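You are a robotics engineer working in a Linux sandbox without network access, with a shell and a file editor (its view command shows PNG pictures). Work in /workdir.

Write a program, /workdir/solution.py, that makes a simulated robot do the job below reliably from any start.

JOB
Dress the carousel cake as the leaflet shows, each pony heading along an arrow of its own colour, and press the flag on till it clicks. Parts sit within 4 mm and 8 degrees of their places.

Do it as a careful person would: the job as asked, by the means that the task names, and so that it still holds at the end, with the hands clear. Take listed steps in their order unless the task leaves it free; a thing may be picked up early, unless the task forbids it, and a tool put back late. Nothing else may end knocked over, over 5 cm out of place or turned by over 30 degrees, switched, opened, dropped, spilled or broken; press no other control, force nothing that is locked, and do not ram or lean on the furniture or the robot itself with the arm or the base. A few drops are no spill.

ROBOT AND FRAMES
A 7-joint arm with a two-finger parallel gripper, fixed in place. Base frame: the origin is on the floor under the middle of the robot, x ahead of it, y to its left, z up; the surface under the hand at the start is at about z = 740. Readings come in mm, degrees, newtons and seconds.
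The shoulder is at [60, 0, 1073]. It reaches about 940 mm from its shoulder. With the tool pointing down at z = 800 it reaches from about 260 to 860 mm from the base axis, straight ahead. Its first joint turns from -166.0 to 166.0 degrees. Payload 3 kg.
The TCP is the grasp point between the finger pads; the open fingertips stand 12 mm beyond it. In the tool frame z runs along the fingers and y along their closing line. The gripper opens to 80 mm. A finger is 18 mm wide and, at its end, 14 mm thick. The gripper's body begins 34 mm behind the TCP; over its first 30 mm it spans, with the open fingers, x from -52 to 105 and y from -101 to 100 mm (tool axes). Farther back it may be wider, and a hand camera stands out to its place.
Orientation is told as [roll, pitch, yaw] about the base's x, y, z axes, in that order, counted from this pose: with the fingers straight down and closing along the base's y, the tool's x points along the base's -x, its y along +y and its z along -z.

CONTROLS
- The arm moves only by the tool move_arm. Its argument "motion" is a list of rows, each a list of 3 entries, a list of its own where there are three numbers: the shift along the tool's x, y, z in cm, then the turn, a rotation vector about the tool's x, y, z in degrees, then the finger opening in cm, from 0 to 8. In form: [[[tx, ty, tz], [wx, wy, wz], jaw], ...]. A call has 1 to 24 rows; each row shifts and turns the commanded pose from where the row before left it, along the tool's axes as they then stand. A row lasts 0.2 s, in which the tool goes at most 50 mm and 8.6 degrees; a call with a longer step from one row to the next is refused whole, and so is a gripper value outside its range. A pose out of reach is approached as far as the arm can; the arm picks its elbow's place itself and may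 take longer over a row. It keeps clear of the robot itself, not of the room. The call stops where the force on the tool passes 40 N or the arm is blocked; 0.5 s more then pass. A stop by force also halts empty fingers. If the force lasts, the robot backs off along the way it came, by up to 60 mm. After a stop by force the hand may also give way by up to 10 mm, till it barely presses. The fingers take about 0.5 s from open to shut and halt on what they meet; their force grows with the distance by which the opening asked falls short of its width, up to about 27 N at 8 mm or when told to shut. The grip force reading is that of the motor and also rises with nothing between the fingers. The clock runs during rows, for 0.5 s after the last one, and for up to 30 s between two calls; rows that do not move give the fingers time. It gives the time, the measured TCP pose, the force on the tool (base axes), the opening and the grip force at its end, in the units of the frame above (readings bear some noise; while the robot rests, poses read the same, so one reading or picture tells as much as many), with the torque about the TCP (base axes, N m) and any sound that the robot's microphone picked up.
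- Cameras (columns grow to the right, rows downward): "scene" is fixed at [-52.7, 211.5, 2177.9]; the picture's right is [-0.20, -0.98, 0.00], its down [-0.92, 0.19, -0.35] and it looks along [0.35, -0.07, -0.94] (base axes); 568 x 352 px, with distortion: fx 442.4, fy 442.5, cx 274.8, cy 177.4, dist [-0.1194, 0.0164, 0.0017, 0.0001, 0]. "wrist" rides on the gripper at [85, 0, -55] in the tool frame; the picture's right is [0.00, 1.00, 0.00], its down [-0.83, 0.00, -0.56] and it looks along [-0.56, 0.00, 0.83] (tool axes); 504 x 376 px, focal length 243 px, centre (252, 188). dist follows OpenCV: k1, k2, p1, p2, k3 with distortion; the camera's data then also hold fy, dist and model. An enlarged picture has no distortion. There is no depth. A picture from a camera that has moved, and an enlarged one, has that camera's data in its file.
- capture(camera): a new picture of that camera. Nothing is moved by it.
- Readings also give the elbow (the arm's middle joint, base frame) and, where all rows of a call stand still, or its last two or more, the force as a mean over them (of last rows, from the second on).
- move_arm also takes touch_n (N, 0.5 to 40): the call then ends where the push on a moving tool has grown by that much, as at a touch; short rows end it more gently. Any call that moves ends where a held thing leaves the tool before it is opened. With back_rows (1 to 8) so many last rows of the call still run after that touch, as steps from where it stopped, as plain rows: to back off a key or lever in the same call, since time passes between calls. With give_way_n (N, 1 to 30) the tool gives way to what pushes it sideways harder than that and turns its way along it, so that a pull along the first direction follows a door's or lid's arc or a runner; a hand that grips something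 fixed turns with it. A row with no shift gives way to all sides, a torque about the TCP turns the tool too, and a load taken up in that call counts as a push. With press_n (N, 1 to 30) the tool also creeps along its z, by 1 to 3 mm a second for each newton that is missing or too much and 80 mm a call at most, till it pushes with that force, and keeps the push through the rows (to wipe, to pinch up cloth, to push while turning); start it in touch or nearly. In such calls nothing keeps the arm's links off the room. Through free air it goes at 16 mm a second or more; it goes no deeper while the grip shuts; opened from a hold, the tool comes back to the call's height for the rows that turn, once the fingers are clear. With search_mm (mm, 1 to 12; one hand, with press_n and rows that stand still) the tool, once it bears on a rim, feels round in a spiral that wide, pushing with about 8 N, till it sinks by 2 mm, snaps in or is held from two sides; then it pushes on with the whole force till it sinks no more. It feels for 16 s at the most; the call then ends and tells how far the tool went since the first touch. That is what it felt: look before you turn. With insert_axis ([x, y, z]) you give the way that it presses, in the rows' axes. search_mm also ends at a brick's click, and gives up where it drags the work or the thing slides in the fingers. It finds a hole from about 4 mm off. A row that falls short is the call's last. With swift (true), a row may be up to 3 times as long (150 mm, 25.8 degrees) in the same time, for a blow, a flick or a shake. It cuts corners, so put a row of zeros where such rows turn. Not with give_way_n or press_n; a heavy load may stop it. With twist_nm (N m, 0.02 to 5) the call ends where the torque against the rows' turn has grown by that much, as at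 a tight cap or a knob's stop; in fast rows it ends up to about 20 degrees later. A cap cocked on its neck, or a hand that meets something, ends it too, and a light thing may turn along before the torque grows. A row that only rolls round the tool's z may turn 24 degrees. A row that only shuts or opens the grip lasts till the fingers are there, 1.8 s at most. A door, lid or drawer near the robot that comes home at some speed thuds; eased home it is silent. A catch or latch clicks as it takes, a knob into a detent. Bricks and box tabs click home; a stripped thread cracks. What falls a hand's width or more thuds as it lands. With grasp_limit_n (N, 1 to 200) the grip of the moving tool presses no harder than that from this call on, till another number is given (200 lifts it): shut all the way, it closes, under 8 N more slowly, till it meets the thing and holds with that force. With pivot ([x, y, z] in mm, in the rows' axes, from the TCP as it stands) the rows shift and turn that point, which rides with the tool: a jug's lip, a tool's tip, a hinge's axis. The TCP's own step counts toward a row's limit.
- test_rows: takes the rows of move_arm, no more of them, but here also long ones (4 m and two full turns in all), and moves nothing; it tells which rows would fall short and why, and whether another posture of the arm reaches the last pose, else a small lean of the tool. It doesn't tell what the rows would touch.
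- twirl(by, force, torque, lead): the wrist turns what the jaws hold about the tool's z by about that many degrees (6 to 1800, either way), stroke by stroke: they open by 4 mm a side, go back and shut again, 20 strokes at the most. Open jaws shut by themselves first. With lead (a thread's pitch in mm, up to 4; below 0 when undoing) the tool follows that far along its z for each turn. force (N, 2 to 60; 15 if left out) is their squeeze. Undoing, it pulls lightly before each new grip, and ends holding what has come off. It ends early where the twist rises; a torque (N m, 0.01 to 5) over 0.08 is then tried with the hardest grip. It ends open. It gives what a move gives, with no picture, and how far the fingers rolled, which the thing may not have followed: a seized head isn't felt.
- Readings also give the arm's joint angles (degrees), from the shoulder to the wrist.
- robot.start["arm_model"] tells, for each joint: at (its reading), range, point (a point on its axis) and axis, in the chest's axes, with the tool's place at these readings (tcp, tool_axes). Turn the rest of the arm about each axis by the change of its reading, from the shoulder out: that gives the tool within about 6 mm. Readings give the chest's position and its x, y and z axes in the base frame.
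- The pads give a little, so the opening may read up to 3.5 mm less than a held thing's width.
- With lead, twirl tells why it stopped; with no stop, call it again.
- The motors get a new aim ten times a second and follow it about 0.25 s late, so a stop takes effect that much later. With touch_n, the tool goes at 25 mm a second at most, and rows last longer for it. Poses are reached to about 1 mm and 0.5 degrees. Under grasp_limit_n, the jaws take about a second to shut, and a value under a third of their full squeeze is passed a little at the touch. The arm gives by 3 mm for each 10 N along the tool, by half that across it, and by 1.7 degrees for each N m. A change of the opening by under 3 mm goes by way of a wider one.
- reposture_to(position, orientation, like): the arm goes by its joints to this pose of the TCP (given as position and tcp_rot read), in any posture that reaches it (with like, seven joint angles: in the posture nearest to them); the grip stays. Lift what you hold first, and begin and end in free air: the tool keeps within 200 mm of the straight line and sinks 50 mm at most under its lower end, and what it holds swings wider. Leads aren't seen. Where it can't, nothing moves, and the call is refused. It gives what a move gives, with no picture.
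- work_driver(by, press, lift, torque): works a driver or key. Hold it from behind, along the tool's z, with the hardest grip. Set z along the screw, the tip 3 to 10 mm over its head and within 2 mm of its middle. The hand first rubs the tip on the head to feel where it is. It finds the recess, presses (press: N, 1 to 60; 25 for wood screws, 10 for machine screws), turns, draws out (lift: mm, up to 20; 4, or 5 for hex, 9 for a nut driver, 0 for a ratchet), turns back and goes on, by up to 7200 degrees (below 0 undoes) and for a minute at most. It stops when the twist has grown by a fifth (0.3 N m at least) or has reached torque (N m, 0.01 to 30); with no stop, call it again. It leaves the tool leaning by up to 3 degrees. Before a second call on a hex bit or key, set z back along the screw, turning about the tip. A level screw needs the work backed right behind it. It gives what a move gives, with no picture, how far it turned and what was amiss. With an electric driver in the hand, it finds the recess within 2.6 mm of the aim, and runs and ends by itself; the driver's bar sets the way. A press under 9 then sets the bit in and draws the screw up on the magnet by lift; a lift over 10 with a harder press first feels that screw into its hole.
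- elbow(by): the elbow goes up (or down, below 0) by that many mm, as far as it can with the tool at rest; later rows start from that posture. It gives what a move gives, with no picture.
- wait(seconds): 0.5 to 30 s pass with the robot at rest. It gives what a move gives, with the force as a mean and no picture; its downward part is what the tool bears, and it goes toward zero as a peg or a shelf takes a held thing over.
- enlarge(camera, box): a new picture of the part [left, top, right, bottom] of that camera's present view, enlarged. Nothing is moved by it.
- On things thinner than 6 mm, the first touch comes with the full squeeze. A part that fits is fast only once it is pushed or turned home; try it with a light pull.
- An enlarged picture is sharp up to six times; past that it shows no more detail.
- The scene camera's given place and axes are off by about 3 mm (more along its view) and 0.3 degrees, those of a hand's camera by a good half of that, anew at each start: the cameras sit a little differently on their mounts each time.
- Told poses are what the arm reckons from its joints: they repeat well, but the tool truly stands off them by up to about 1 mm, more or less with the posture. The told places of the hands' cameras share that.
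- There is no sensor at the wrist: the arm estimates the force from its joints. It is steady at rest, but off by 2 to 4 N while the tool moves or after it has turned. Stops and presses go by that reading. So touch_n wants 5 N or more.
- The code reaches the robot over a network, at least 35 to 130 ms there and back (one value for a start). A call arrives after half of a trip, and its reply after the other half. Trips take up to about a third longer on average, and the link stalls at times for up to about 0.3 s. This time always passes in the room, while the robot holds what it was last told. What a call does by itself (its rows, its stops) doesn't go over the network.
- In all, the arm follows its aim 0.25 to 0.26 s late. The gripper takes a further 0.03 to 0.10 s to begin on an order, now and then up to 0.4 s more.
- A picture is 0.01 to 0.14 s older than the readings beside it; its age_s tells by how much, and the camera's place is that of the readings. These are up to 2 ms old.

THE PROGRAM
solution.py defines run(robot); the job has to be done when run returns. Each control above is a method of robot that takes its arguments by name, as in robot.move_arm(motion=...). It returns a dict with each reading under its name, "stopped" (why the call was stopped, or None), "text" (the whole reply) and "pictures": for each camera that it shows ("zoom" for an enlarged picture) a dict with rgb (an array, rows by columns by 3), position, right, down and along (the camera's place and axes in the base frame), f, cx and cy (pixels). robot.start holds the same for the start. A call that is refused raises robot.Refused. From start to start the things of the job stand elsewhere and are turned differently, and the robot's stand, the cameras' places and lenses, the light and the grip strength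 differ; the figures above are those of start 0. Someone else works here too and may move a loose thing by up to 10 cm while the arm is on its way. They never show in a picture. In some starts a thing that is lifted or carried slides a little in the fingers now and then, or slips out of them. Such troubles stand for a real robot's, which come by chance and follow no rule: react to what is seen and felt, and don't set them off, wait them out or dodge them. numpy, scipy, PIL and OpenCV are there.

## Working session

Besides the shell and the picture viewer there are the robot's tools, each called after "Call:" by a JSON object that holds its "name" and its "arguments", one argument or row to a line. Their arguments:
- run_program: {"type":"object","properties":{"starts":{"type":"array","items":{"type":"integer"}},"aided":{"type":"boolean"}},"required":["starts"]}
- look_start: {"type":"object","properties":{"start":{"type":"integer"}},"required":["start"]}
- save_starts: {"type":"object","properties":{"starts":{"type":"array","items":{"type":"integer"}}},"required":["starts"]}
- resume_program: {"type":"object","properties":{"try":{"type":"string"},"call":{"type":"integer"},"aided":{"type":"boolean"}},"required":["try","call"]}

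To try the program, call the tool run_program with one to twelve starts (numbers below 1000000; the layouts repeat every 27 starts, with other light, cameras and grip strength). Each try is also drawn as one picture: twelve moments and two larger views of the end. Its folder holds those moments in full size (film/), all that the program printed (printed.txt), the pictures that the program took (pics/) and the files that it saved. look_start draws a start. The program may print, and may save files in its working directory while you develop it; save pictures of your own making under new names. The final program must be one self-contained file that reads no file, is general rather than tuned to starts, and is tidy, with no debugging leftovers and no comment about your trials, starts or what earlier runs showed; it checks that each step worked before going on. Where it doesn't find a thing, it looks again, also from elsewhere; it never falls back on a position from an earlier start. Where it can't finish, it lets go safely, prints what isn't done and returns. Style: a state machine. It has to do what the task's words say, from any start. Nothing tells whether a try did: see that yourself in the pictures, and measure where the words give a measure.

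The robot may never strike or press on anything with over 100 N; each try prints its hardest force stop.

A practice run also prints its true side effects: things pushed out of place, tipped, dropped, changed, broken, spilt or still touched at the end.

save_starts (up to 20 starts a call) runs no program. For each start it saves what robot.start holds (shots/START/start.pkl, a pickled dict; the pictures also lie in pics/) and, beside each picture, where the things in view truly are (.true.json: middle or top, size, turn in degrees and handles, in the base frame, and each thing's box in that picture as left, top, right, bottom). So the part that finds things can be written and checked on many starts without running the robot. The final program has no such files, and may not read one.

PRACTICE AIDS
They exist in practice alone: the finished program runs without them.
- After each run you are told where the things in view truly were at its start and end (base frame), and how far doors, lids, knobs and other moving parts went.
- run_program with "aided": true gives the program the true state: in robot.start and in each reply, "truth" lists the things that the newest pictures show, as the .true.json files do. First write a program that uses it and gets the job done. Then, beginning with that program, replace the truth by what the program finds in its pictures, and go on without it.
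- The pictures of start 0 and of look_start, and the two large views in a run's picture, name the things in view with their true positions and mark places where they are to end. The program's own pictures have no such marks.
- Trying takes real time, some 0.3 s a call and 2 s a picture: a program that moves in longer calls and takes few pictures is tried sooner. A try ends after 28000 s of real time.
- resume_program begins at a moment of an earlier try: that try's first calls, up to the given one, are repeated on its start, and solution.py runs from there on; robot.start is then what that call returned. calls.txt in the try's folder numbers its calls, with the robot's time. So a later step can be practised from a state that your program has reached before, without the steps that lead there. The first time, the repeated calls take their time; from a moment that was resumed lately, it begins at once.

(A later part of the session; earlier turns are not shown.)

View /workdir/pics/m0.png

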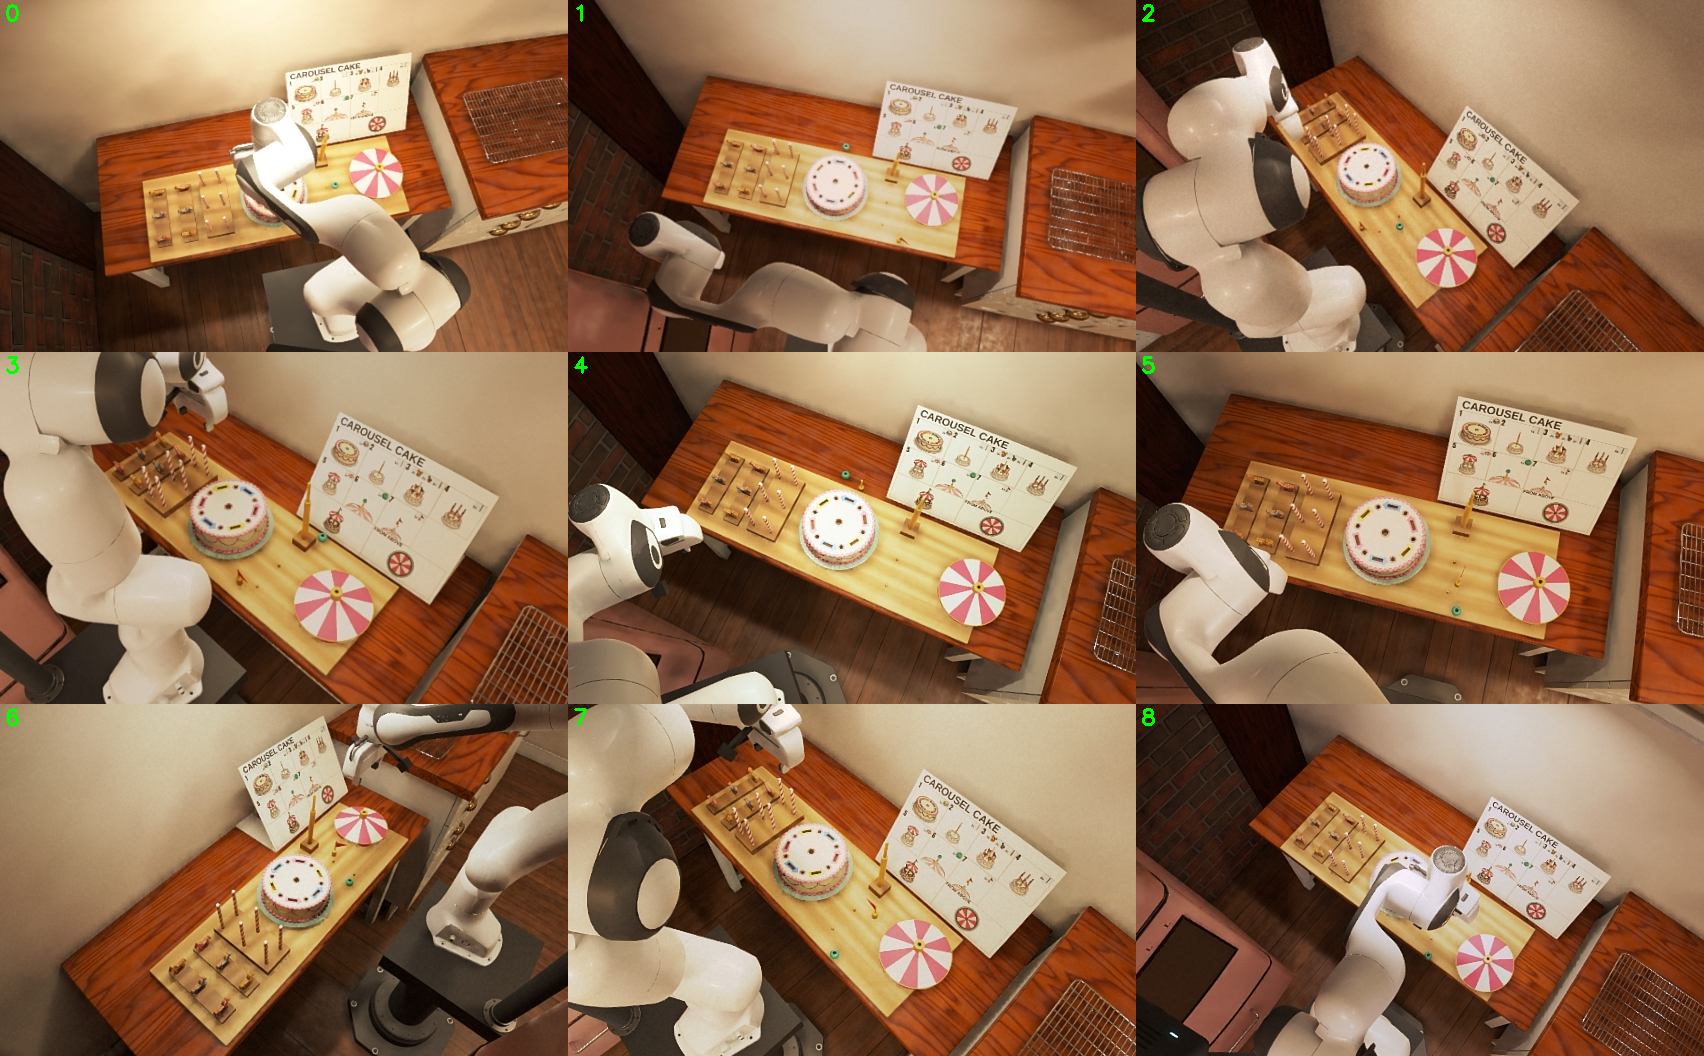

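View /workdir/pics/m1.png

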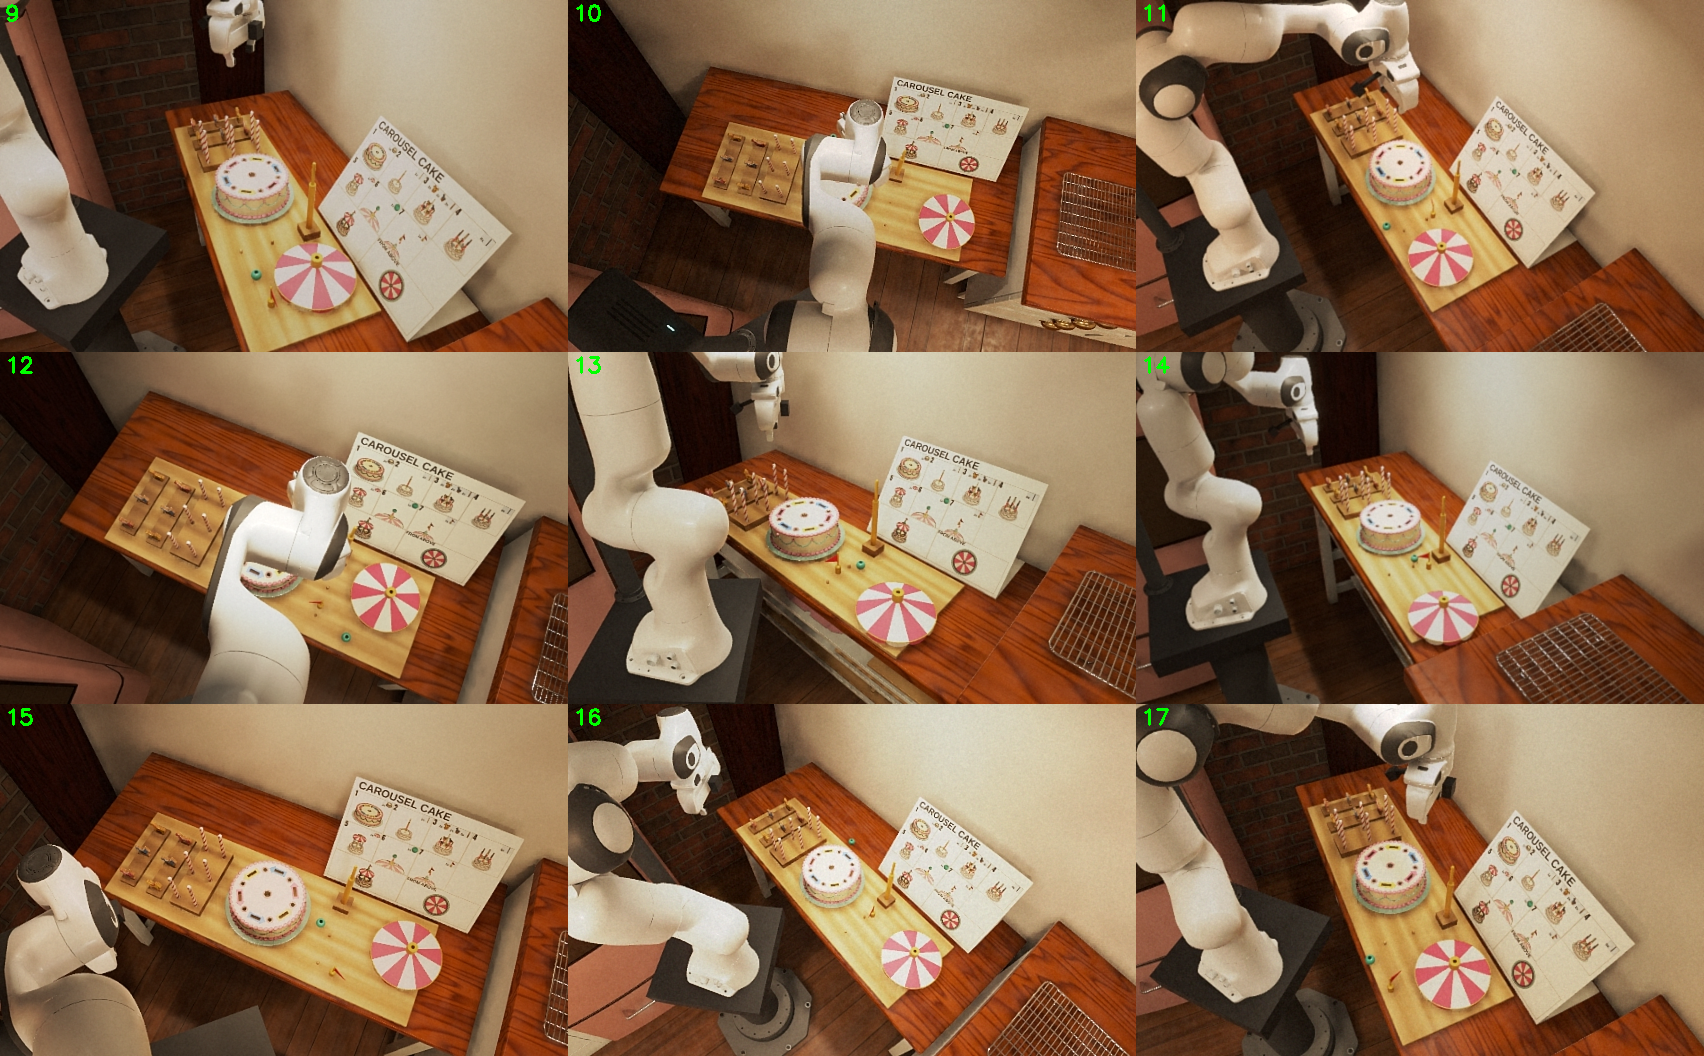

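View /workdir/pics/w0.png

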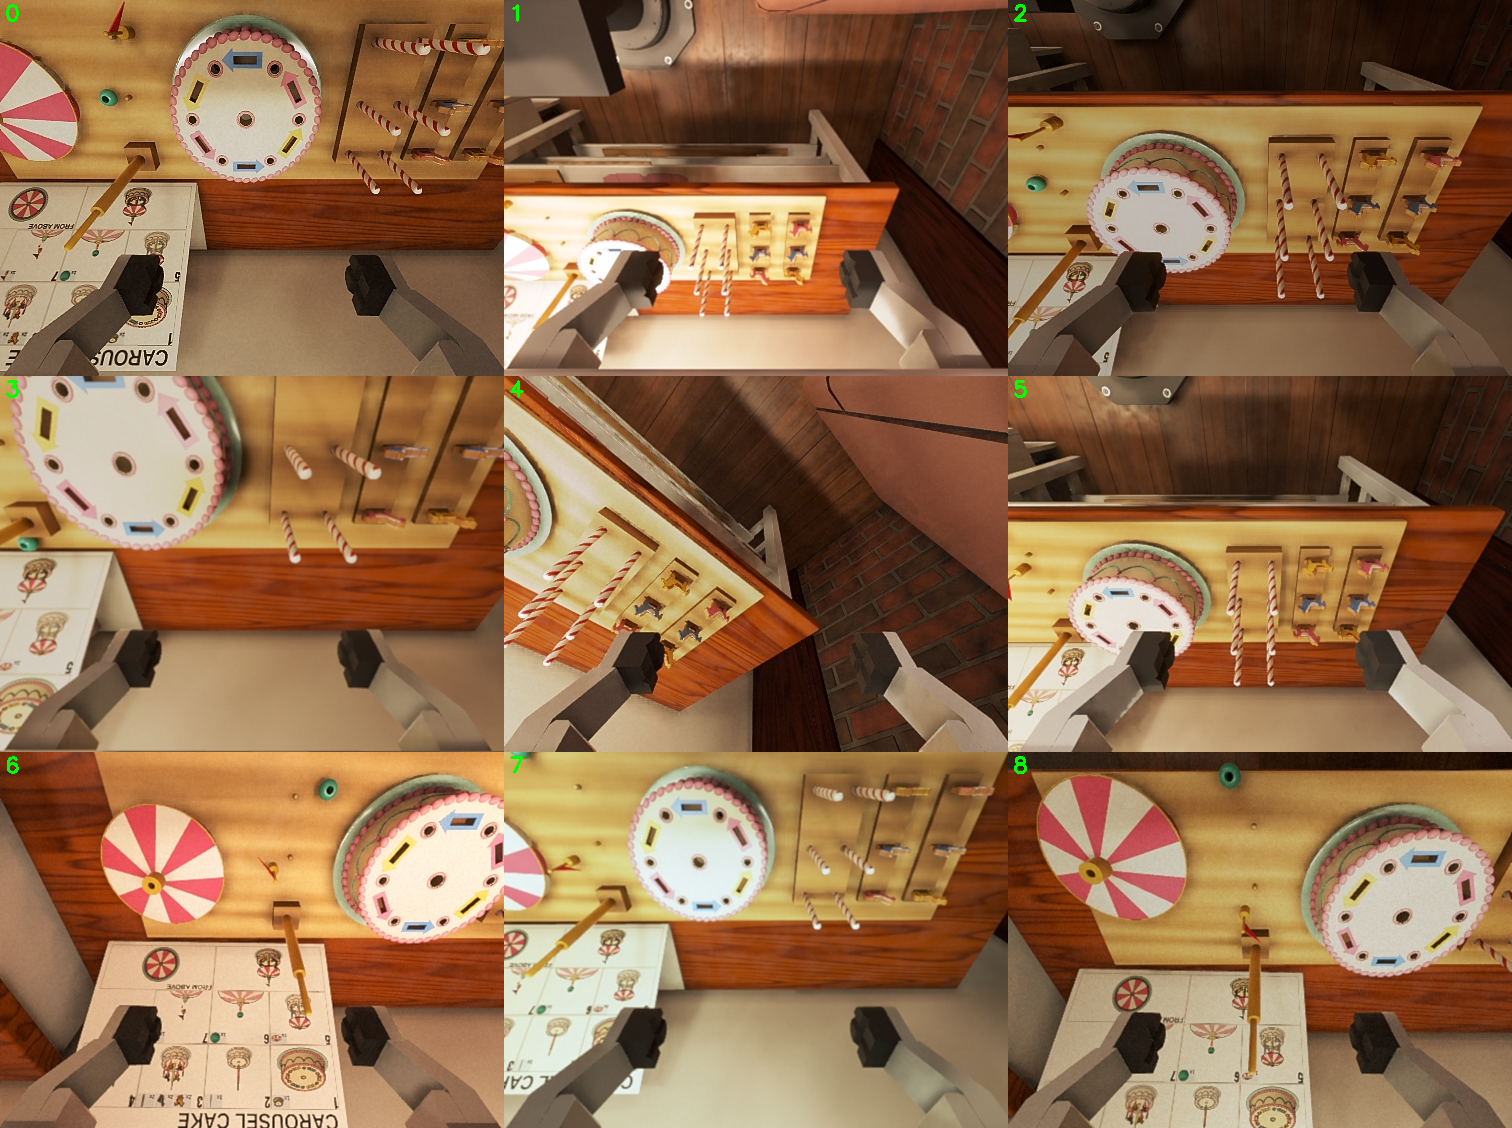

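```bash
cd /workdir; cat > solution.py <<'E'
def run(robot):
    for box in ([300,40,510,190],[310,50,410,125],[390,60,500,135],[300,100,400,175],[370,110,480,185],[200,130,310,240],[80,110,210,220],[290,150,440,290]):
        r=robot.enlarge(camera='scene',box=box)
        print(r['text'], {k:(v if k!='rgb' else v.shape) for k,v in r['pictures']['zoom'].items()})
E
```

```text
(no output)
```

Call:
{"name": "run_program", "arguments": {
  "starts": [5],
  "aided": true
}}

```text
start 5: the program ran to its end; ended at 1 s after 8 calls; force stops 0; side effects: none; picture: runs/004_start5/film.png
truly, at the start (base frame, mm): iced cake middle [515.0, 225.0, 791.0], turned -90.0 degrees; pink pony biscuit middle [430.0, 610.0, 782.0], turned -90.0 degrees; blue pony biscuit middle [510.0, 523.0, 782.0], turned -90.0 degrees; yellow pony biscuit middle [590.0, 610.0, 782.0], turned 90.0 degrees; pink pony biscuit middle [590.0, 523.0, 782.0], turned 90.0 degrees; blue pony biscuit middle [510.0, 610.0, 782.0], turned -90.0 degrees; yellow pony biscuit middle [430.0, 523.0, 782.0], turned -90.0 degrees; candy stick middle [430.0, 450.0, 819.0], turned -90.0 degrees; candy stick middle [510.0, 450.0, 819.0], turned -90.0 degrees; candy stick middle [590.0, 450.0, 819.0], turned -90.0 degrees; candy stick middle [430.0, 395.0, 819.0], turned -90.0 degrees; candy stick middle [510.0, 395.0, 819.0], turned -90.0 degrees; candy stick middle [590.0, 395.0, 819.0], turned -90.0 degrees; centre pole middle [602.0, 43.0, 863.0], turned -90.0 degrees; striped canopy middle [488.0, -165.0, 788.0], turned 170.0 degrees; wooden bead middle [383.0, 12.0, 762.0], turned 152.0 degrees
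truly, at the end (base frame, mm): iced cake middle [515.0, 225.0, 791.0], turned -90.0 degrees; pink pony biscuit middle [430.0, 610.0, 782.0], turned -90.0 degrees; blue pony biscuit middle [510.0, 523.0, 782.0], turned -90.0 degrees; yellow pony biscuit middle [590.0, 610.0, 782.0], turned 90.0 degrees; pink pony biscuit middle [590.0, 523.0, 782.0], turned 90.0 degrees; blue pony biscuit middle [510.0, 610.0, 782.0], turned -90.0 degrees; yellow pony biscuit middle [430.0, 523.0, 782.0], turned -90.0 degrees; candy stick middle [430.0, 450.0, 819.0], turned -90.0 degrees; candy stick middle [510.0, 450.0, 819.0], turned -90.0 degrees; candy stick middle [590.0, 450.0, 819.0], turned -90.0 degrees; candy stick middle [430.0, 395.0, 819.0], turned -90.0 degrees; candy stick middle [510.0, 395.0, 819.0], turned -90.0 degrees; candy stick middle [590.0, 395.0, 819.0], turned -90.0 degrees; centre pole middle [602.0, 43.0, 863.0], turned -90.0 degrees; striped canopy middle [488.0, -165.0, 788.0], turned 170.0 degrees; wooden bead middle [383.0, 12.0, 762.0], turned 152.0 degrees
2.23 times; it has an f, cx and cy of its own {'position': array([ 192.3,   78.4, 1847. ]), 'right': array([ 0.2448, -0.9696,  0.    ]), 'down': array([-0.9149, -0.231 , -0.3311]), 'along': array([ 0.3211,  0.0811, -0.9436]), 'f': 986.3, 'cx': -19.6, 'cy': 322.4, 'age_s': 0.015, 'rgb': (351, 568, 3)}
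4.51 times; it has an f, cx and cy of its own {'position': array([ 192.3,   78.4, 1847. ]), 'right': array([ 0.2448, -0.9696,  0.    ]), 'down': array([-0.9149, -0.231 , -0.3311]), 'along': array([ 0.3211,  0.0811, -0.9436]), 'f': 1994.1, 'cx': -107.3, 'cy': 587.9, 'age_s': 0.019, 'rgb': (351, 568, 3)}
4.40 times; it has an f, cx and cy of its own {'position': array([ 192.3,   78.4, 1847. ]), 'right': array([ 0.2448, -0.9696,  0.    ]), 'down': array([-0.9149, -0.231 , -0.3311]), 'along': array([ 0.3211,  0.0811, -0.9436]), 'f': 1944.7, 'cx': -488.2, 'cy': 539.3, 'age_s': 0.022, 'rgb': (351, 568, 3)}
4.61 times; it has an f, cx and cy of its own {'position': array([ 192.3,   78.4, 1847. ]), 'right': array([ 0.2448, -0.9696,  0.    ]), 'down': array([-0.9149, -0.231 , -0.3311]), 'along': array([ 0.3211,  0.0811, -0.9436]), 'f': 2038.9, 'cx': -66.7, 'cy': 362.1, 'age_s': 0.036, 'rgb': (351, 568, 3)}
4.54 times; it has an f, cx and cy of its own {'position': array([ 192.3,   78.4, 1847. ]), 'right': array([ 0.2448, -0.9696,  0.    ]), 'down': array([-0.9149, -0.231 , -0.3311]), 'along': array([ 0.3211,  0.0811, -0.9436]), 'f': 2008.1, 'cx': -413.3, 'cy': 316.2, 'age_s': 0.039, 'rgb': (351, 568, 3)}
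3.18 times; it has an f, cx and cy of its own {'position': array([ 192.3,   78.4, 1847. ]), 'right': array([ 0.2448, -0.9696,  0.    ]), 'down': array([-0.9149, -0.231 , -0.3311]), 'along': array([ 0.3211,  0.0811, -0.9436]), 'f': 1404.7, 'cx': 347.2, 'cy': 151.1, 'age_s': 0.042, 'rgb': (351, 568, 3)}
3.11 times; it has an f, cx and cy of its own {'position': array([ 192.3,   78.4, 1847. ]), 'right': array([ 0.2448, -0.9696,  0.    ]), 'down': array([-0.9149, -0.231 , -0.3311]), 'along': array([ 0.3211,  0.0811, -0.9436]), 'f': 1375.6, 'cx': 696.2, 'cy': 215.7, 'age_s': 0.022, 'rgb': (351, 568, 3)}
2.45 times; it has an f, cx and cy of its own {'position': array([ 192.3,   78.4, 1847. ]), 'right': array([ 0.2448, -0.9696,  0.    ]), 'down': array([-0.9149, -0.231 , -0.3311]), 'along': array([ 0.3211,  0.0811, -0.9436]), 'f': 1084.9, 'cx': 57.7, 'cy': 68.6, 'age_s': 0.026, 'rgb': (351, 568, 3)}
```

```bash
cd /workdir; ls runs/004_start5 runs/004_start5/*; cat > tile.py <<'E'
import sys,cv2,numpy as np,os
out=sys.argv[1]; cols=int(sys.argv[2]); sc=float(sys.argv[3])
ims=[]
for f in sys.argv[4:]:
    im=cv2.imread(f)
    if sc!=1: im=cv2.resize(im,None,fx=sc,fy=sc,interpolation=cv2.INTER_CUBIC if sc>1 else cv2.INTER_AREA)
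    cv2.putText(im,os.path.basename(f)[:-4],(3,12),0,0.45,(0,255,0),1)
    ims.append(im)
H=max(i.shape[0] for i in ims);W=max(i.shape[1] for i in ims)
ims=[cv2.copyMakeBorder(i,0,H-i.shape[0],0,W-i.shape[1],0) for i in ims]
while len(ims)%cols: ims.append(ims[0]*0)
cv2.imwrite(out,np.vstack([np.hstack(ims[i:i+cols]) for i in range(0,len(ims),cols)]))
E
python3 tile.py pics/t.png 2 1.5 runs/004_start5/pics/00[2-5]*zoom.png;python3 tile.py pics/t2.png 2 1.5 runs/004_start5/pics/00[1678]*zoom.png
```

```text
runs/004_start5/calls.txt
runs/004_start5/film.png
runs/004_start5/printed.txt
runs/004_start5/solution.py

runs/004_start5:
calls.txt
film
film.png
pics
printed.txt
solution.py

runs/004_start5/film:
00_0s.png
01_0s.png
02_0s.png
03_0s.png
04_0s.png
05_0s.png
06_1s.png
07_1s.png
08_1s.png
09_1s.png
10_1s.png
11_1s.png

runs/004_start5/pics:
000_scene.json
000_scene.png
000_wrist.json
000_wrist.png
001_zoom.json
001_zoom.png
002_zoom.json
002_zoom.png
003_zoom.json
003_zoom.png
004_zoom.json
004_zoom.png
005_zoom.json
005_zoom.png
006_zoom.json
006_zoom.png
007_zoom.json
007_zoom.png
008_zoom.json
008_zoom.png
```

View /workdir/pics/t.png

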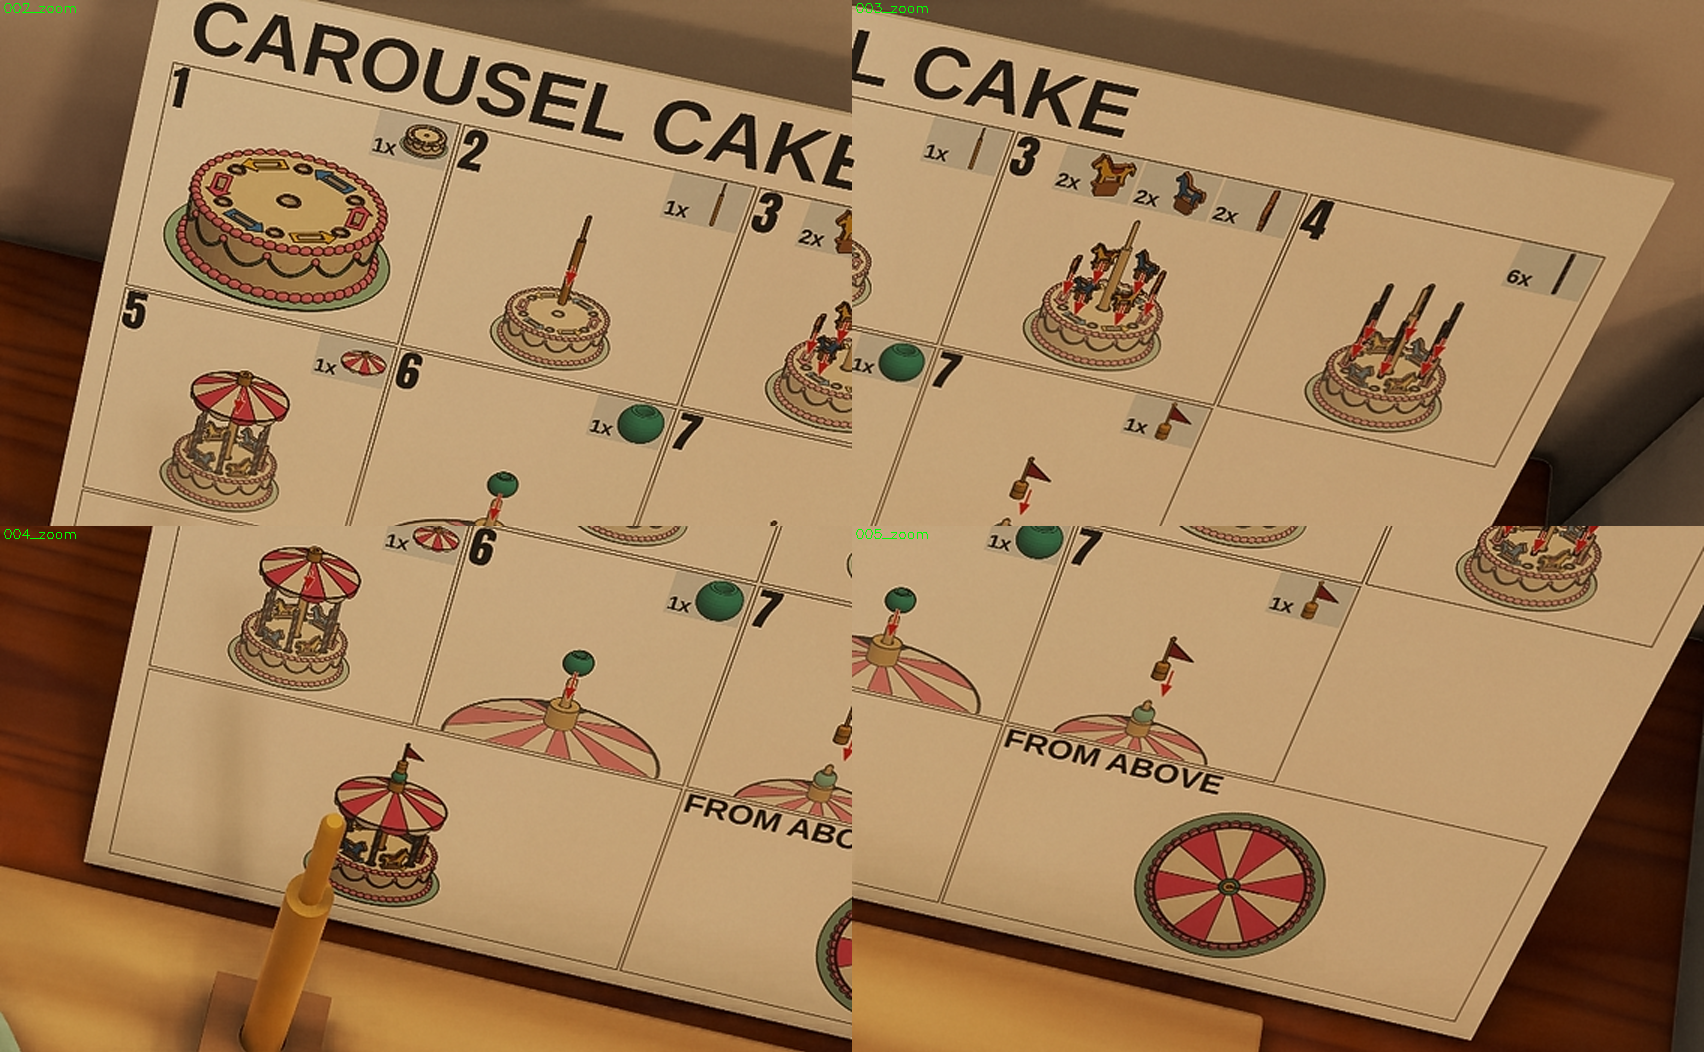

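View /workdir/pics/t2.png

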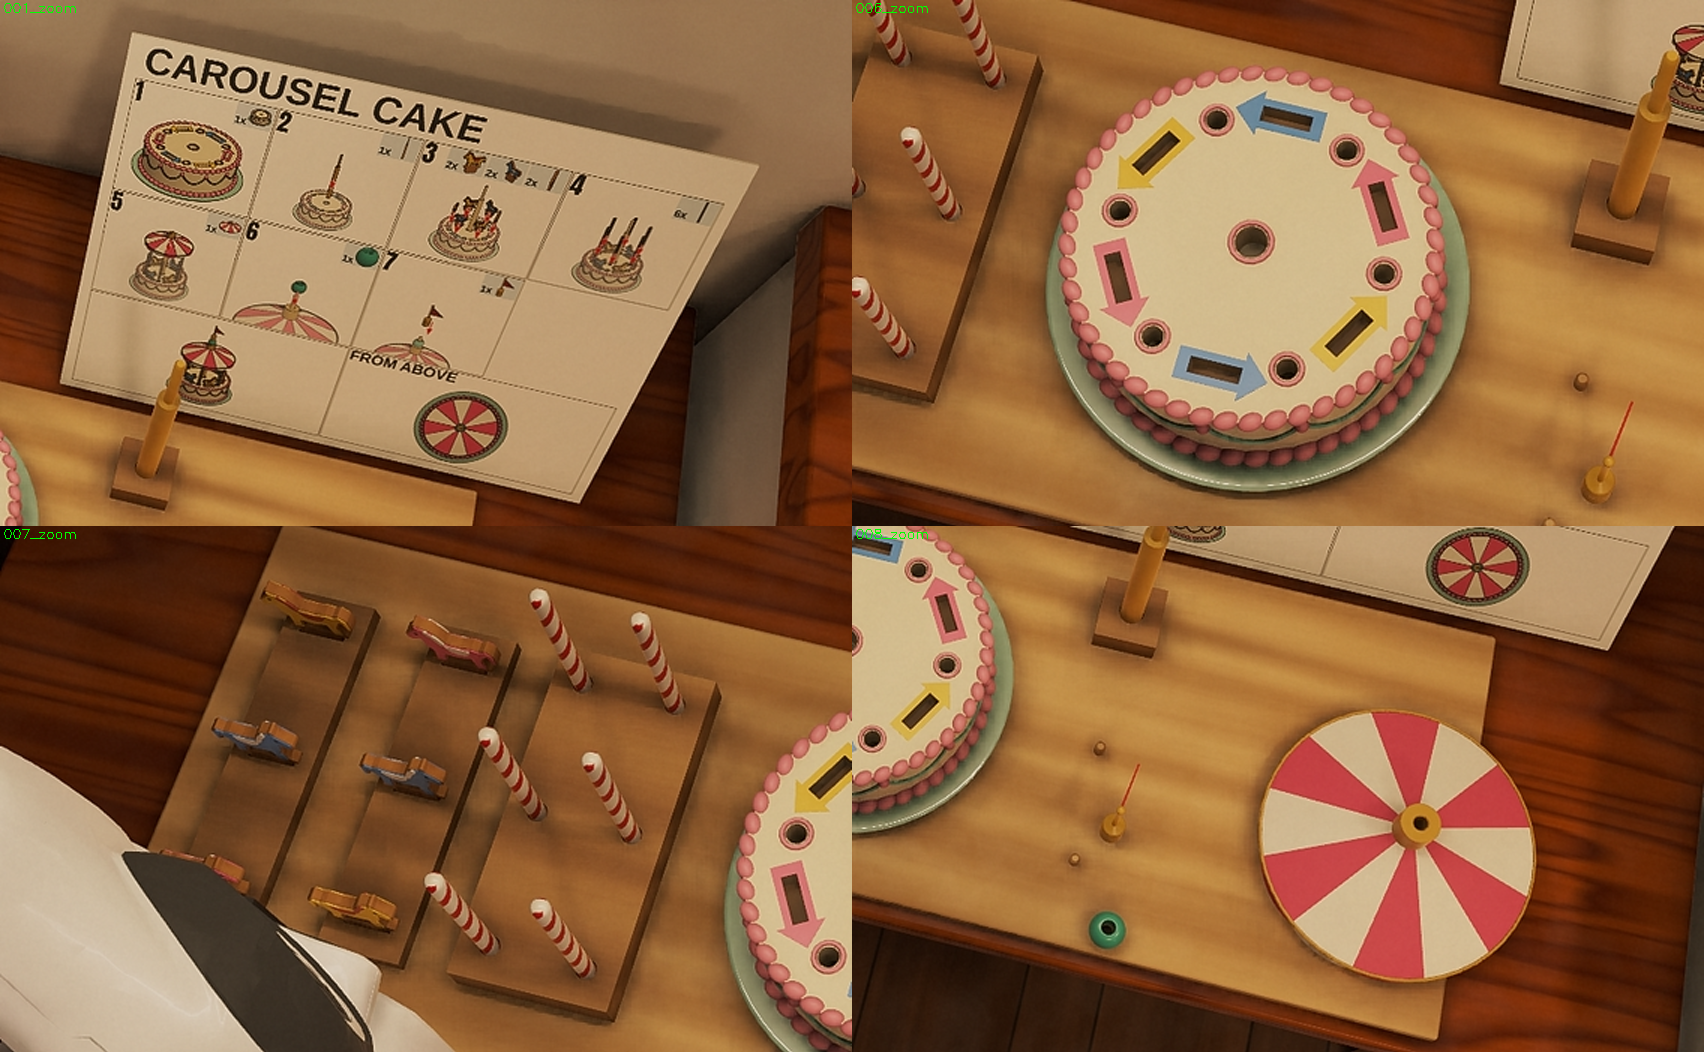

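```bash
cd /workdir; cat > lib0.py <<'E'
import numpy as np, time
from scipy.spatial.transform import Rotation as Rot
R0=np.diag([-1.,1.,-1.])
def rpy(r): return Rot.from_euler('xyz',r,degrees=True).as_matrix()@R0
def down(yaw,pitch=0,roll=0): return rpy([roll,pitch,yaw])
class Arm:
    def __init__(s,robot):
        s.r=robot; s.last=robot.start; s.jaw=robot.start['opening']
    @property
    def p(s): return np.array(s.last['position'],float)
    @property
    def R(s): return rpy(s.last['tcp_rot'])
    def rows(s,p0,Ra,p1,Rb,step=45,ang=8):
        w=Rot.from_matrix(Ra.T@Rb).as_rotvec()
        n=int(max(1,np.ceil(np.linalg.norm(p1-p0)/step),np.ceil(np.degrees(np.linalg.norm(w))/ang)))
        out=[];R=Ra
        for i in range(n):
            out.append([list(R.T@(p1-p0)/n/10),list(np.degrees(w)/n),min(8,s.jaw/10)])
            R=R@Rot.from_rotvec(w/n).as_matrix()
        return out
    def go(s,p,R=None,jaw=None,step=45,ang=8,**kw):
        if jaw is not None: s.jaw=jaw
        R=s.R if R is None else R
        rows=s.rows(s.p,s.R,np.array(p,float),R,step,ang)
        for i in range(0,len(rows),24):
            t=time.time()
            s.last=s.r.move_arm(motion=rows[i:i+24],**kw)
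            L=s.last
            print('go',np.round(p,1),'->',L['position'],L['tcp_rot'],'F',L['wrist_force'],'T',L['ft_torque'],'op',L['opening'],L['finger_force'],'J',L['joint angles'],L['stopped'],'t',L['t'],'%.1f'%(time.time()-t),flush=True)
            if s.last['stopped']: break
        return s.last
def proj(pic,P):
    d=np.array(P,float)-pic['position']
    x,y,z=d@pic['right'],d@pic['down'],d@pic['along']
    x=x/z;y=y/z
    if 'dist' in pic:
        k=pic['dist'];r2=x*x+y*y;g=1+k[0]*r2+k[1]*r2*r2
        x,y=x*g+2*k[2]*x*y+k[3]*(r2+2*x*x),y*g+k[2]*(r2+2*y*y)+2*k[3]*x*y
    return np.array([pic['cx']+pic['f']*x,pic['cy']+pic.get('fy',pic['f'])*y]).T
def zoom(robot,cam,pic,P,half):
    u=proj(pic,P); H,W=pic['rgb'].shape[:2]
    hw=half;hh=half*H/W
    x=min(max(u[0],hw),W-hw);y=min(max(u[1],hh),H-hh)
    return robot.enlarge(camera=cam,box=[int(x-hw),int(y-hh),int(x+hw),int(y+hh)])['pictures']['zoom']
E
cat > body.py <<'E'
def run(robot):
    a=Arm(robot)
    sc=robot.start['pictures']['scene']
    r=a.go(a.p+[0,0,20])
    print(r['text'], list(r.keys()), list(r['pictures'].keys()))
    P=np.array([420.,-20,1100])
    v=P-sc['position']; az=np.degrees(np.arctan2(v[1],v[0])); el=np.degrees(np.arctan2(-v[2],np.hypot(v[0],v[1])))
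    print(az,el)
    a.go([350,250,1130],down(0))
    for yaw in (az-90,az-135,az-180,az-45,az):
        a.go(P,down(yaw))
        zoom(robot,'scene',sc,P+[0,0,50],150)
    a.go(P,down(az-90),jaw=10)
    zoom(robot,'scene',sc,P+[0,0,50],100)
    a.go(P,down(az),jaw=10)
    zoom(robot,'scene',sc,P+[0,0,50],100)
E
cat lib0.py body.py > solution.py
```

```text
(no output)
```

Call:
{"name": "run_program", "arguments": {
  "starts": [13],
  "aided": true
}}

```text
start 13: the program ran to its end; ended at 21 s after 16 calls; force stops 0; side effects: none; picture: runs/005_start13/film.png
truly, at the start (base frame, mm): iced cake middle [273.0, 376.0, 791.0], turned -45.0 degrees; pink pony biscuit middle [-59.0, 588.0, 782.0], turned -45.0 degrees; blue pony biscuit middle [59.0, 583.0, 782.0], turned -45.0 degrees; yellow pony biscuit middle [54.0, 701.0, 782.0], turned 135.0 degrees; pink pony biscuit middle [115.0, 639.0, 782.0], turned 135.0 degrees; blue pony biscuit middle [-3.0, 644.0, 782.0], turned -45.0 degrees; yellow pony biscuit middle [2.0, 526.0, 782.0], turned -45.0 degrees; candy stick middle [54.0, 475.0, 819.0], turned -45.0 degrees; candy stick middle [110.0, 531.0, 819.0], turned -45.0 degrees; candy stick middle [167.0, 588.0, 819.0], turned -45.0 degrees; candy stick middle [93.0, 436.0, 819.0], turned -45.0 degrees; candy stick middle [149.0, 492.0, 819.0], turned -45.0 degrees; candy stick middle [206.0, 549.0, 819.0], turned -45.0 degrees; centre pole middle [464.0, 309.0, 863.0], turned -45.0 degrees; striped canopy middle [494.0, 76.0, 788.0], turned 160.0 degrees; wooden bead middle [425.0, 239.0, 762.0], turned -98.0 degrees
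truly, at the end (base frame, mm): iced cake middle [273.0, 376.0, 791.0], turned -45.0 degrees; pink pony biscuit middle [-59.0, 588.0, 782.0], turned -45.0 degrees; blue pony biscuit middle [59.0, 583.0, 782.0], turned -45.0 degrees; yellow pony biscuit middle [54.0, 701.0, 782.0], turned 135.0 degrees; pink pony biscuit middle [115.0, 639.0, 782.0], turned 135.0 degrees; blue pony biscuit middle [-3.0, 644.0, 782.0], turned -45.0 degrees; yellow pony biscuit middle [2.0, 526.0, 782.0], turned -45.0 degrees; candy stick middle [54.0, 475.0, 819.0], turned -45.0 degrees; candy stick middle [110.0, 531.0, 819.0], turned -45.0 degrees; candy stick middle [167.0, 588.0, 819.0], turned -45.0 degrees; candy stick middle [93.0, 436.0, 819.0], turned -45.0 degrees; candy stick middle [149.0, 492.0, 819.0], turned -45.0 degrees; candy stick middle [206.0, 549.0, 819.0], turned -45.0 degrees; centre pole middle [464.0, 309.0, 863.0], turned -45.0 degrees; striped canopy middle [494.0, 76.0, 788.0], turned 160.0 degrees; wooden bead middle [425.0, 239.0, 762.0], turned -98.0 degrees
go [ 184.8  523.6 1046.3] -> [184.8, 523.7, 1046.4] [0.1, 0.0, -0.1] F [0.8, 0.6, -0.2] T [0.01, 0.1, -0.11] op 80.0 0.2 J [75.6, -0.2, 1.0, 122.6, 0.0, 57.5, 76.7] None t 0.9 0.4
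t: 0.9
position: [184.8, 523.7, 1046.4]
tcp_rot: [0.1, 0.0, -0.1]
wrist_force: [0.8, 0.6, -0.2]
ft_torque: [0.01, 0.1, -0.11]
opening: 80.0
finger_force: 0.2
joint angles: [75.6, -0.2, 1.0, 122.6, 0.0, 57.5, 76.7]
elbow: [79.2, 78.9, 1389.0]
joints allow a turn about the tool's z of: [40.0, -280.0]
chest position: [-0.2, -0.1, 1072.8]
chest axes: [[1.0, 0.0, 0.0], [0.0, 1.0, 0.0], [0.0, 0.0, 1.0]] ['stopped', 'text', 't', 'position', 'tcp_rot', 'wrist_force', 'ft_torque', 'opening', 'finger_force', 'joint angles', 'elbow', "joints allow a turn about the tool's z of", 'chest position', 'chest axes', 'truth', 'pictures'] []
82.73709667084262 32.079556056635184
go [ 350  250 1130] -> [349.9, 249.1, 1130.3] [0.1, 0.0, -0.1] F [-0.7, -1.1, -0.1] T [0.12, -0.07, -0.12] op 80.0 0.1 J [60.9, -33.3, -17.2, 140.6, -9.8, 71.6, 49.6] None t 3.2 0.8
go [ 420.  -20. 1100.] -> [420.6, -19.6, 1100.7] [-0.2, 0.2, -6.9] F [0.9, 0.5, 1.1] T [-0.02, 0.1, -0.08] op 80.0 0.0 J [42.7, -45.2, -38.3, 145.9, -27.3, 74.6, 28.4] None t 5.4 0.7
go [ 420.  -20. 1100.] -> [420.0, -19.6, 1099.3] [0.1, -0.2, -52.6] F [-1.1, -0.5, 0.3] T [-0.05, -0.04, -0.16] op 80.0 0.0 J [31.5, -40.7, -29.8, 147.1, -20.2, 70.6, 67.5] None t 7.2 0.7
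go [ 420.  -20. 1100.] -> [420.3, -20.2, 1100.5] [0.0, 0.1, -97.4] F [-3.5, -1.0, -3.0] T [-0.07, -0.28, -0.24] op 80.0 0.1 J [22.4, -37.9, -22.3, 147.1, -14.3, 69.2, 107.0] None t 9.1 0.7
go [ 420.  -20. 1100.] -> [420.2, -20.3, 1100.1] [0.2, 0.1, 38.4] F [2.4, 0.6, -0.3] T [0.02, 0.26, 0.06] op 80.0 0.0 J [52.1, -51.5, -44.9, 145.1, -34.1, 78.9, -10.7] None t 13.2 1.4
go [ 420.  -20. 1100.] -> [419.7, -19.6, 1100.4] [-0.1, 0.1, 82.6] F [1.8, 0.1, -0.5] T [0.21, 0.19, 0.11] op 80.0 0.0 J [61.1, -59.4, -49.7, 144.4, -41.4, 84.9, -47.9] None t 15.0 0.6
go [ 420.  -20. 1100.] -> [419.7, -19.7, 1100.3] [0.0, 0.0, -7.8] F [0.2, 0.2, -1.0] T [0.0, 0.03, -0.09] op 9.0 0.1 J [41.7, -45.2, -37.7, 146.3, -26.8, 74.0, 28.7] None t 18.1 1.1
go [ 420.  -20. 1100.] -> [420.1, -19.8, 1100.2] [0.1, -0.2, 83.1] F [2.9, 0.8, -0.5] T [0.06, 0.26, 0.14] op 9.0 0.0 J [61.3, -59.6, -50.0, 144.2, -41.3, 85.0, -48.6] None t 21.2 1.1
```

```bash
cd /workdir; python3 tile.py pics/t.png 3 1 runs/005_start13/pics/*zoom.png; cat runs/005_start13/calls.txt | cut -c1-200 | head -5
```

```text
1 0.9 s move_arm
2 3.2 s move_arm
3 5.4 s move_arm
4 5.4 s enlarge
5 7.2 s move_arm
```

View /workdir/pics/t.png

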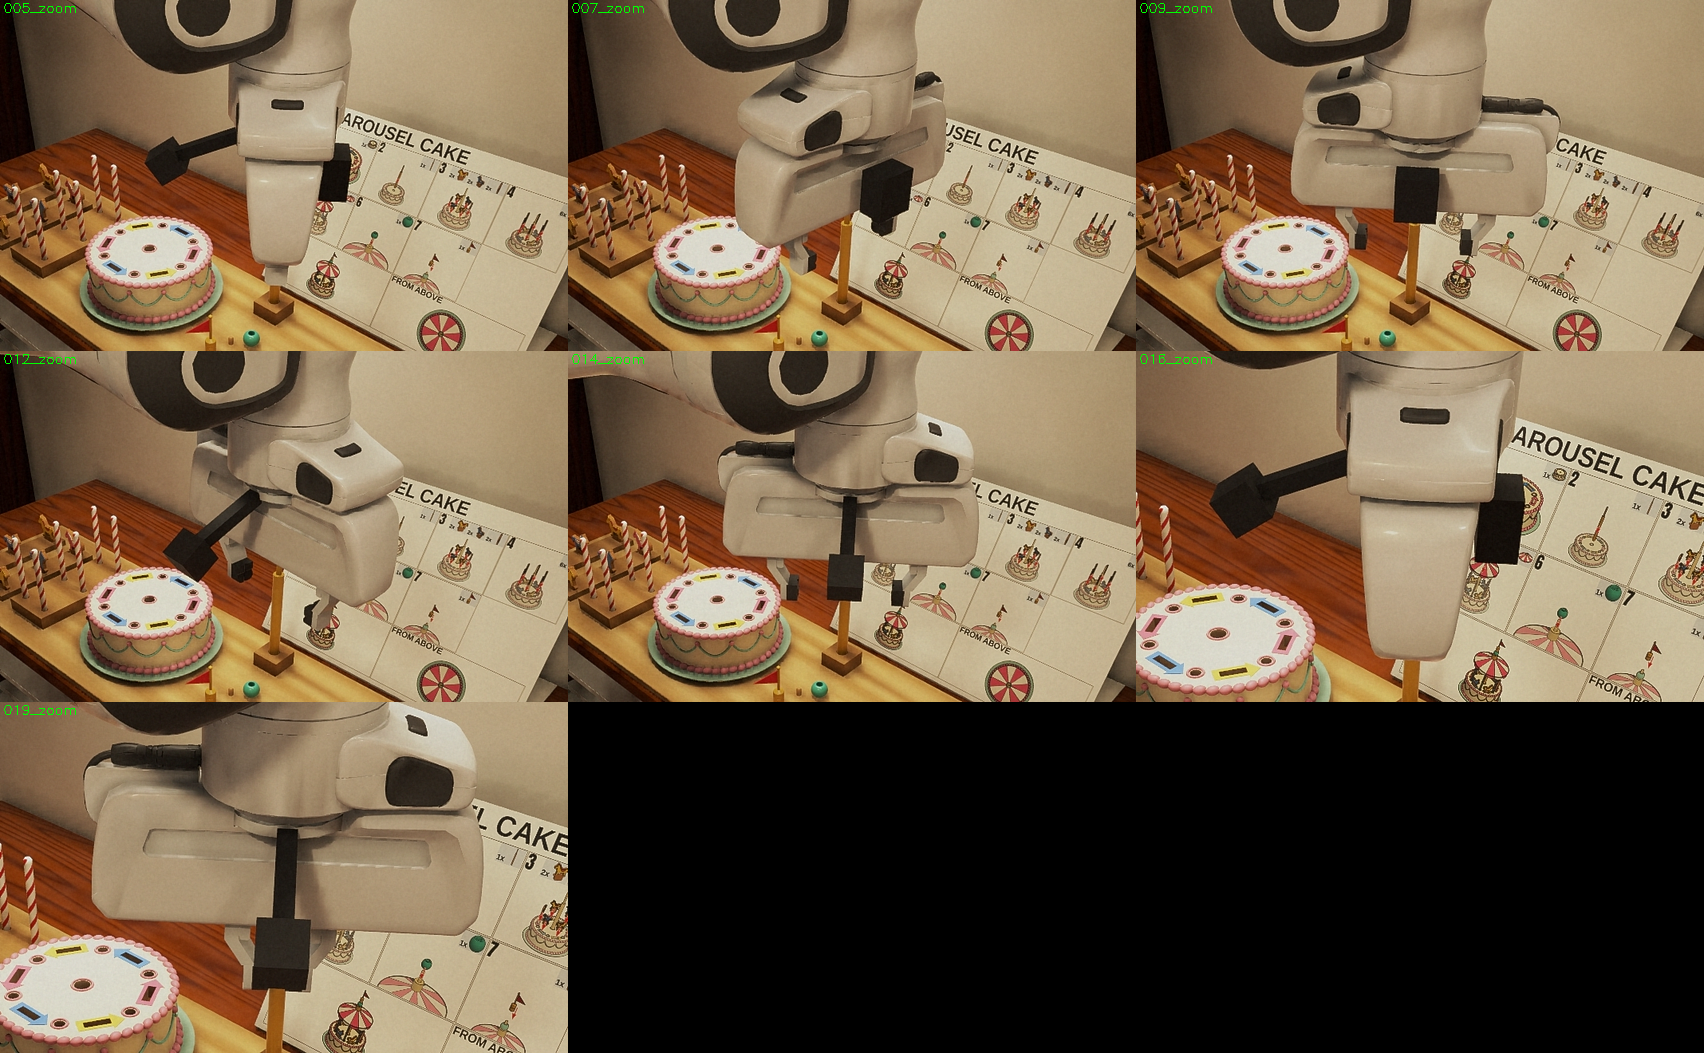

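```bash
cd /workdir; cat >> lib0.py <<'E'
CAMP=np.array([85.,0,-55]); CAMA=np.array([-0.56,0,0.8285])
def look(a,target,dist,yaw,pitch,**kw):
    R=down(yaw,pitch)
    p=np.array(target,float)-R@CAMA*dist-R@CAMP
    a.go(p,R,**kw)
    return a.r.capture(camera='wrist')['pictures']['wrist']
E
cat > body.py <<'E'
def run(robot):
    a=Arm(robot)
    sc=robot.start['pictures']['scene']
    P=np.array([420.,-20,1100])
    v=P+[0,0,50]-sc['position']; v/=np.linalg.norm(v)
    z=np.array([0,0,-1.]); z-=v*(z@v); z/=np.linalg.norm(z)
    a.go([350,250,1130],down(0))
    R=np.array([np.cross(v,z),v,z]).T
    a.go(P,R); a.go(P,R)
    zoom(robot,'scene',sc,P-z*50,130)
    zoom(robot,'scene',sc,P-z*15,50)
    R=np.array([-v,np.cross(z,-v),z]).T
    a.go(P,R); a.go(P,R)
    zoom(robot,'scene',sc,P-z*50,130)
    zoom(robot,'scene',sc,P-z*15,70)
    a.go(P,R,jaw=0); a.go(P,R)
    zoom(robot,'scene',sc,P-z*15,50)
    robot.capture(camera='wrist')
    a.jaw=80
    a.go([350,250,1130],down(45))
    T={}
    for t in robot.start['truth']: T.setdefault(t['name'],[]).append(np.array(t['centre']))
    print(T)
    c=T['pink pony biscuit'][0]
    a.go([c[0],c[1]-100,1100],down(45))
    w=look(a,c+[0,0,10],190,45,-25)
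    zoom(robot,'wrist',w,c+[0,0,5],50)
    c=T['yellow pony biscuit'][1]
    zoom(robot,'wrist',w,c+[0,0,5],50)
    c=T['blue pony biscuit'][1]
    zoom(robot,'wrist',w,c+[0,0,5],42)
    a.go(a.p+[0,0,250],down(45))
    c=T['iced cake'][0]+[0,0,39]
    a.go([c[0],c[1],1100],down(45))
    w=look(a,c,220,45,25)
    zoom(robot,'wrist',w,c,130)
    zoom(robot,'wrist',w,c,42)
    a.go([c[0],c[1],1130],down(45))
    zoom(robot,'scene',sc,T['centre pole'][0],80)
    zoom(robot,'scene',sc,T['centre pole'][0]+[0,0,80],47)
    zoom(robot,'scene',sc,T['wooden bead'][0]+[-30,0,20],47)
    zoom(robot,'scene',sc,T['striped canopy'][0],55)
E
cat lib0.py body.py > solution.py
```

```text
(no output)
```

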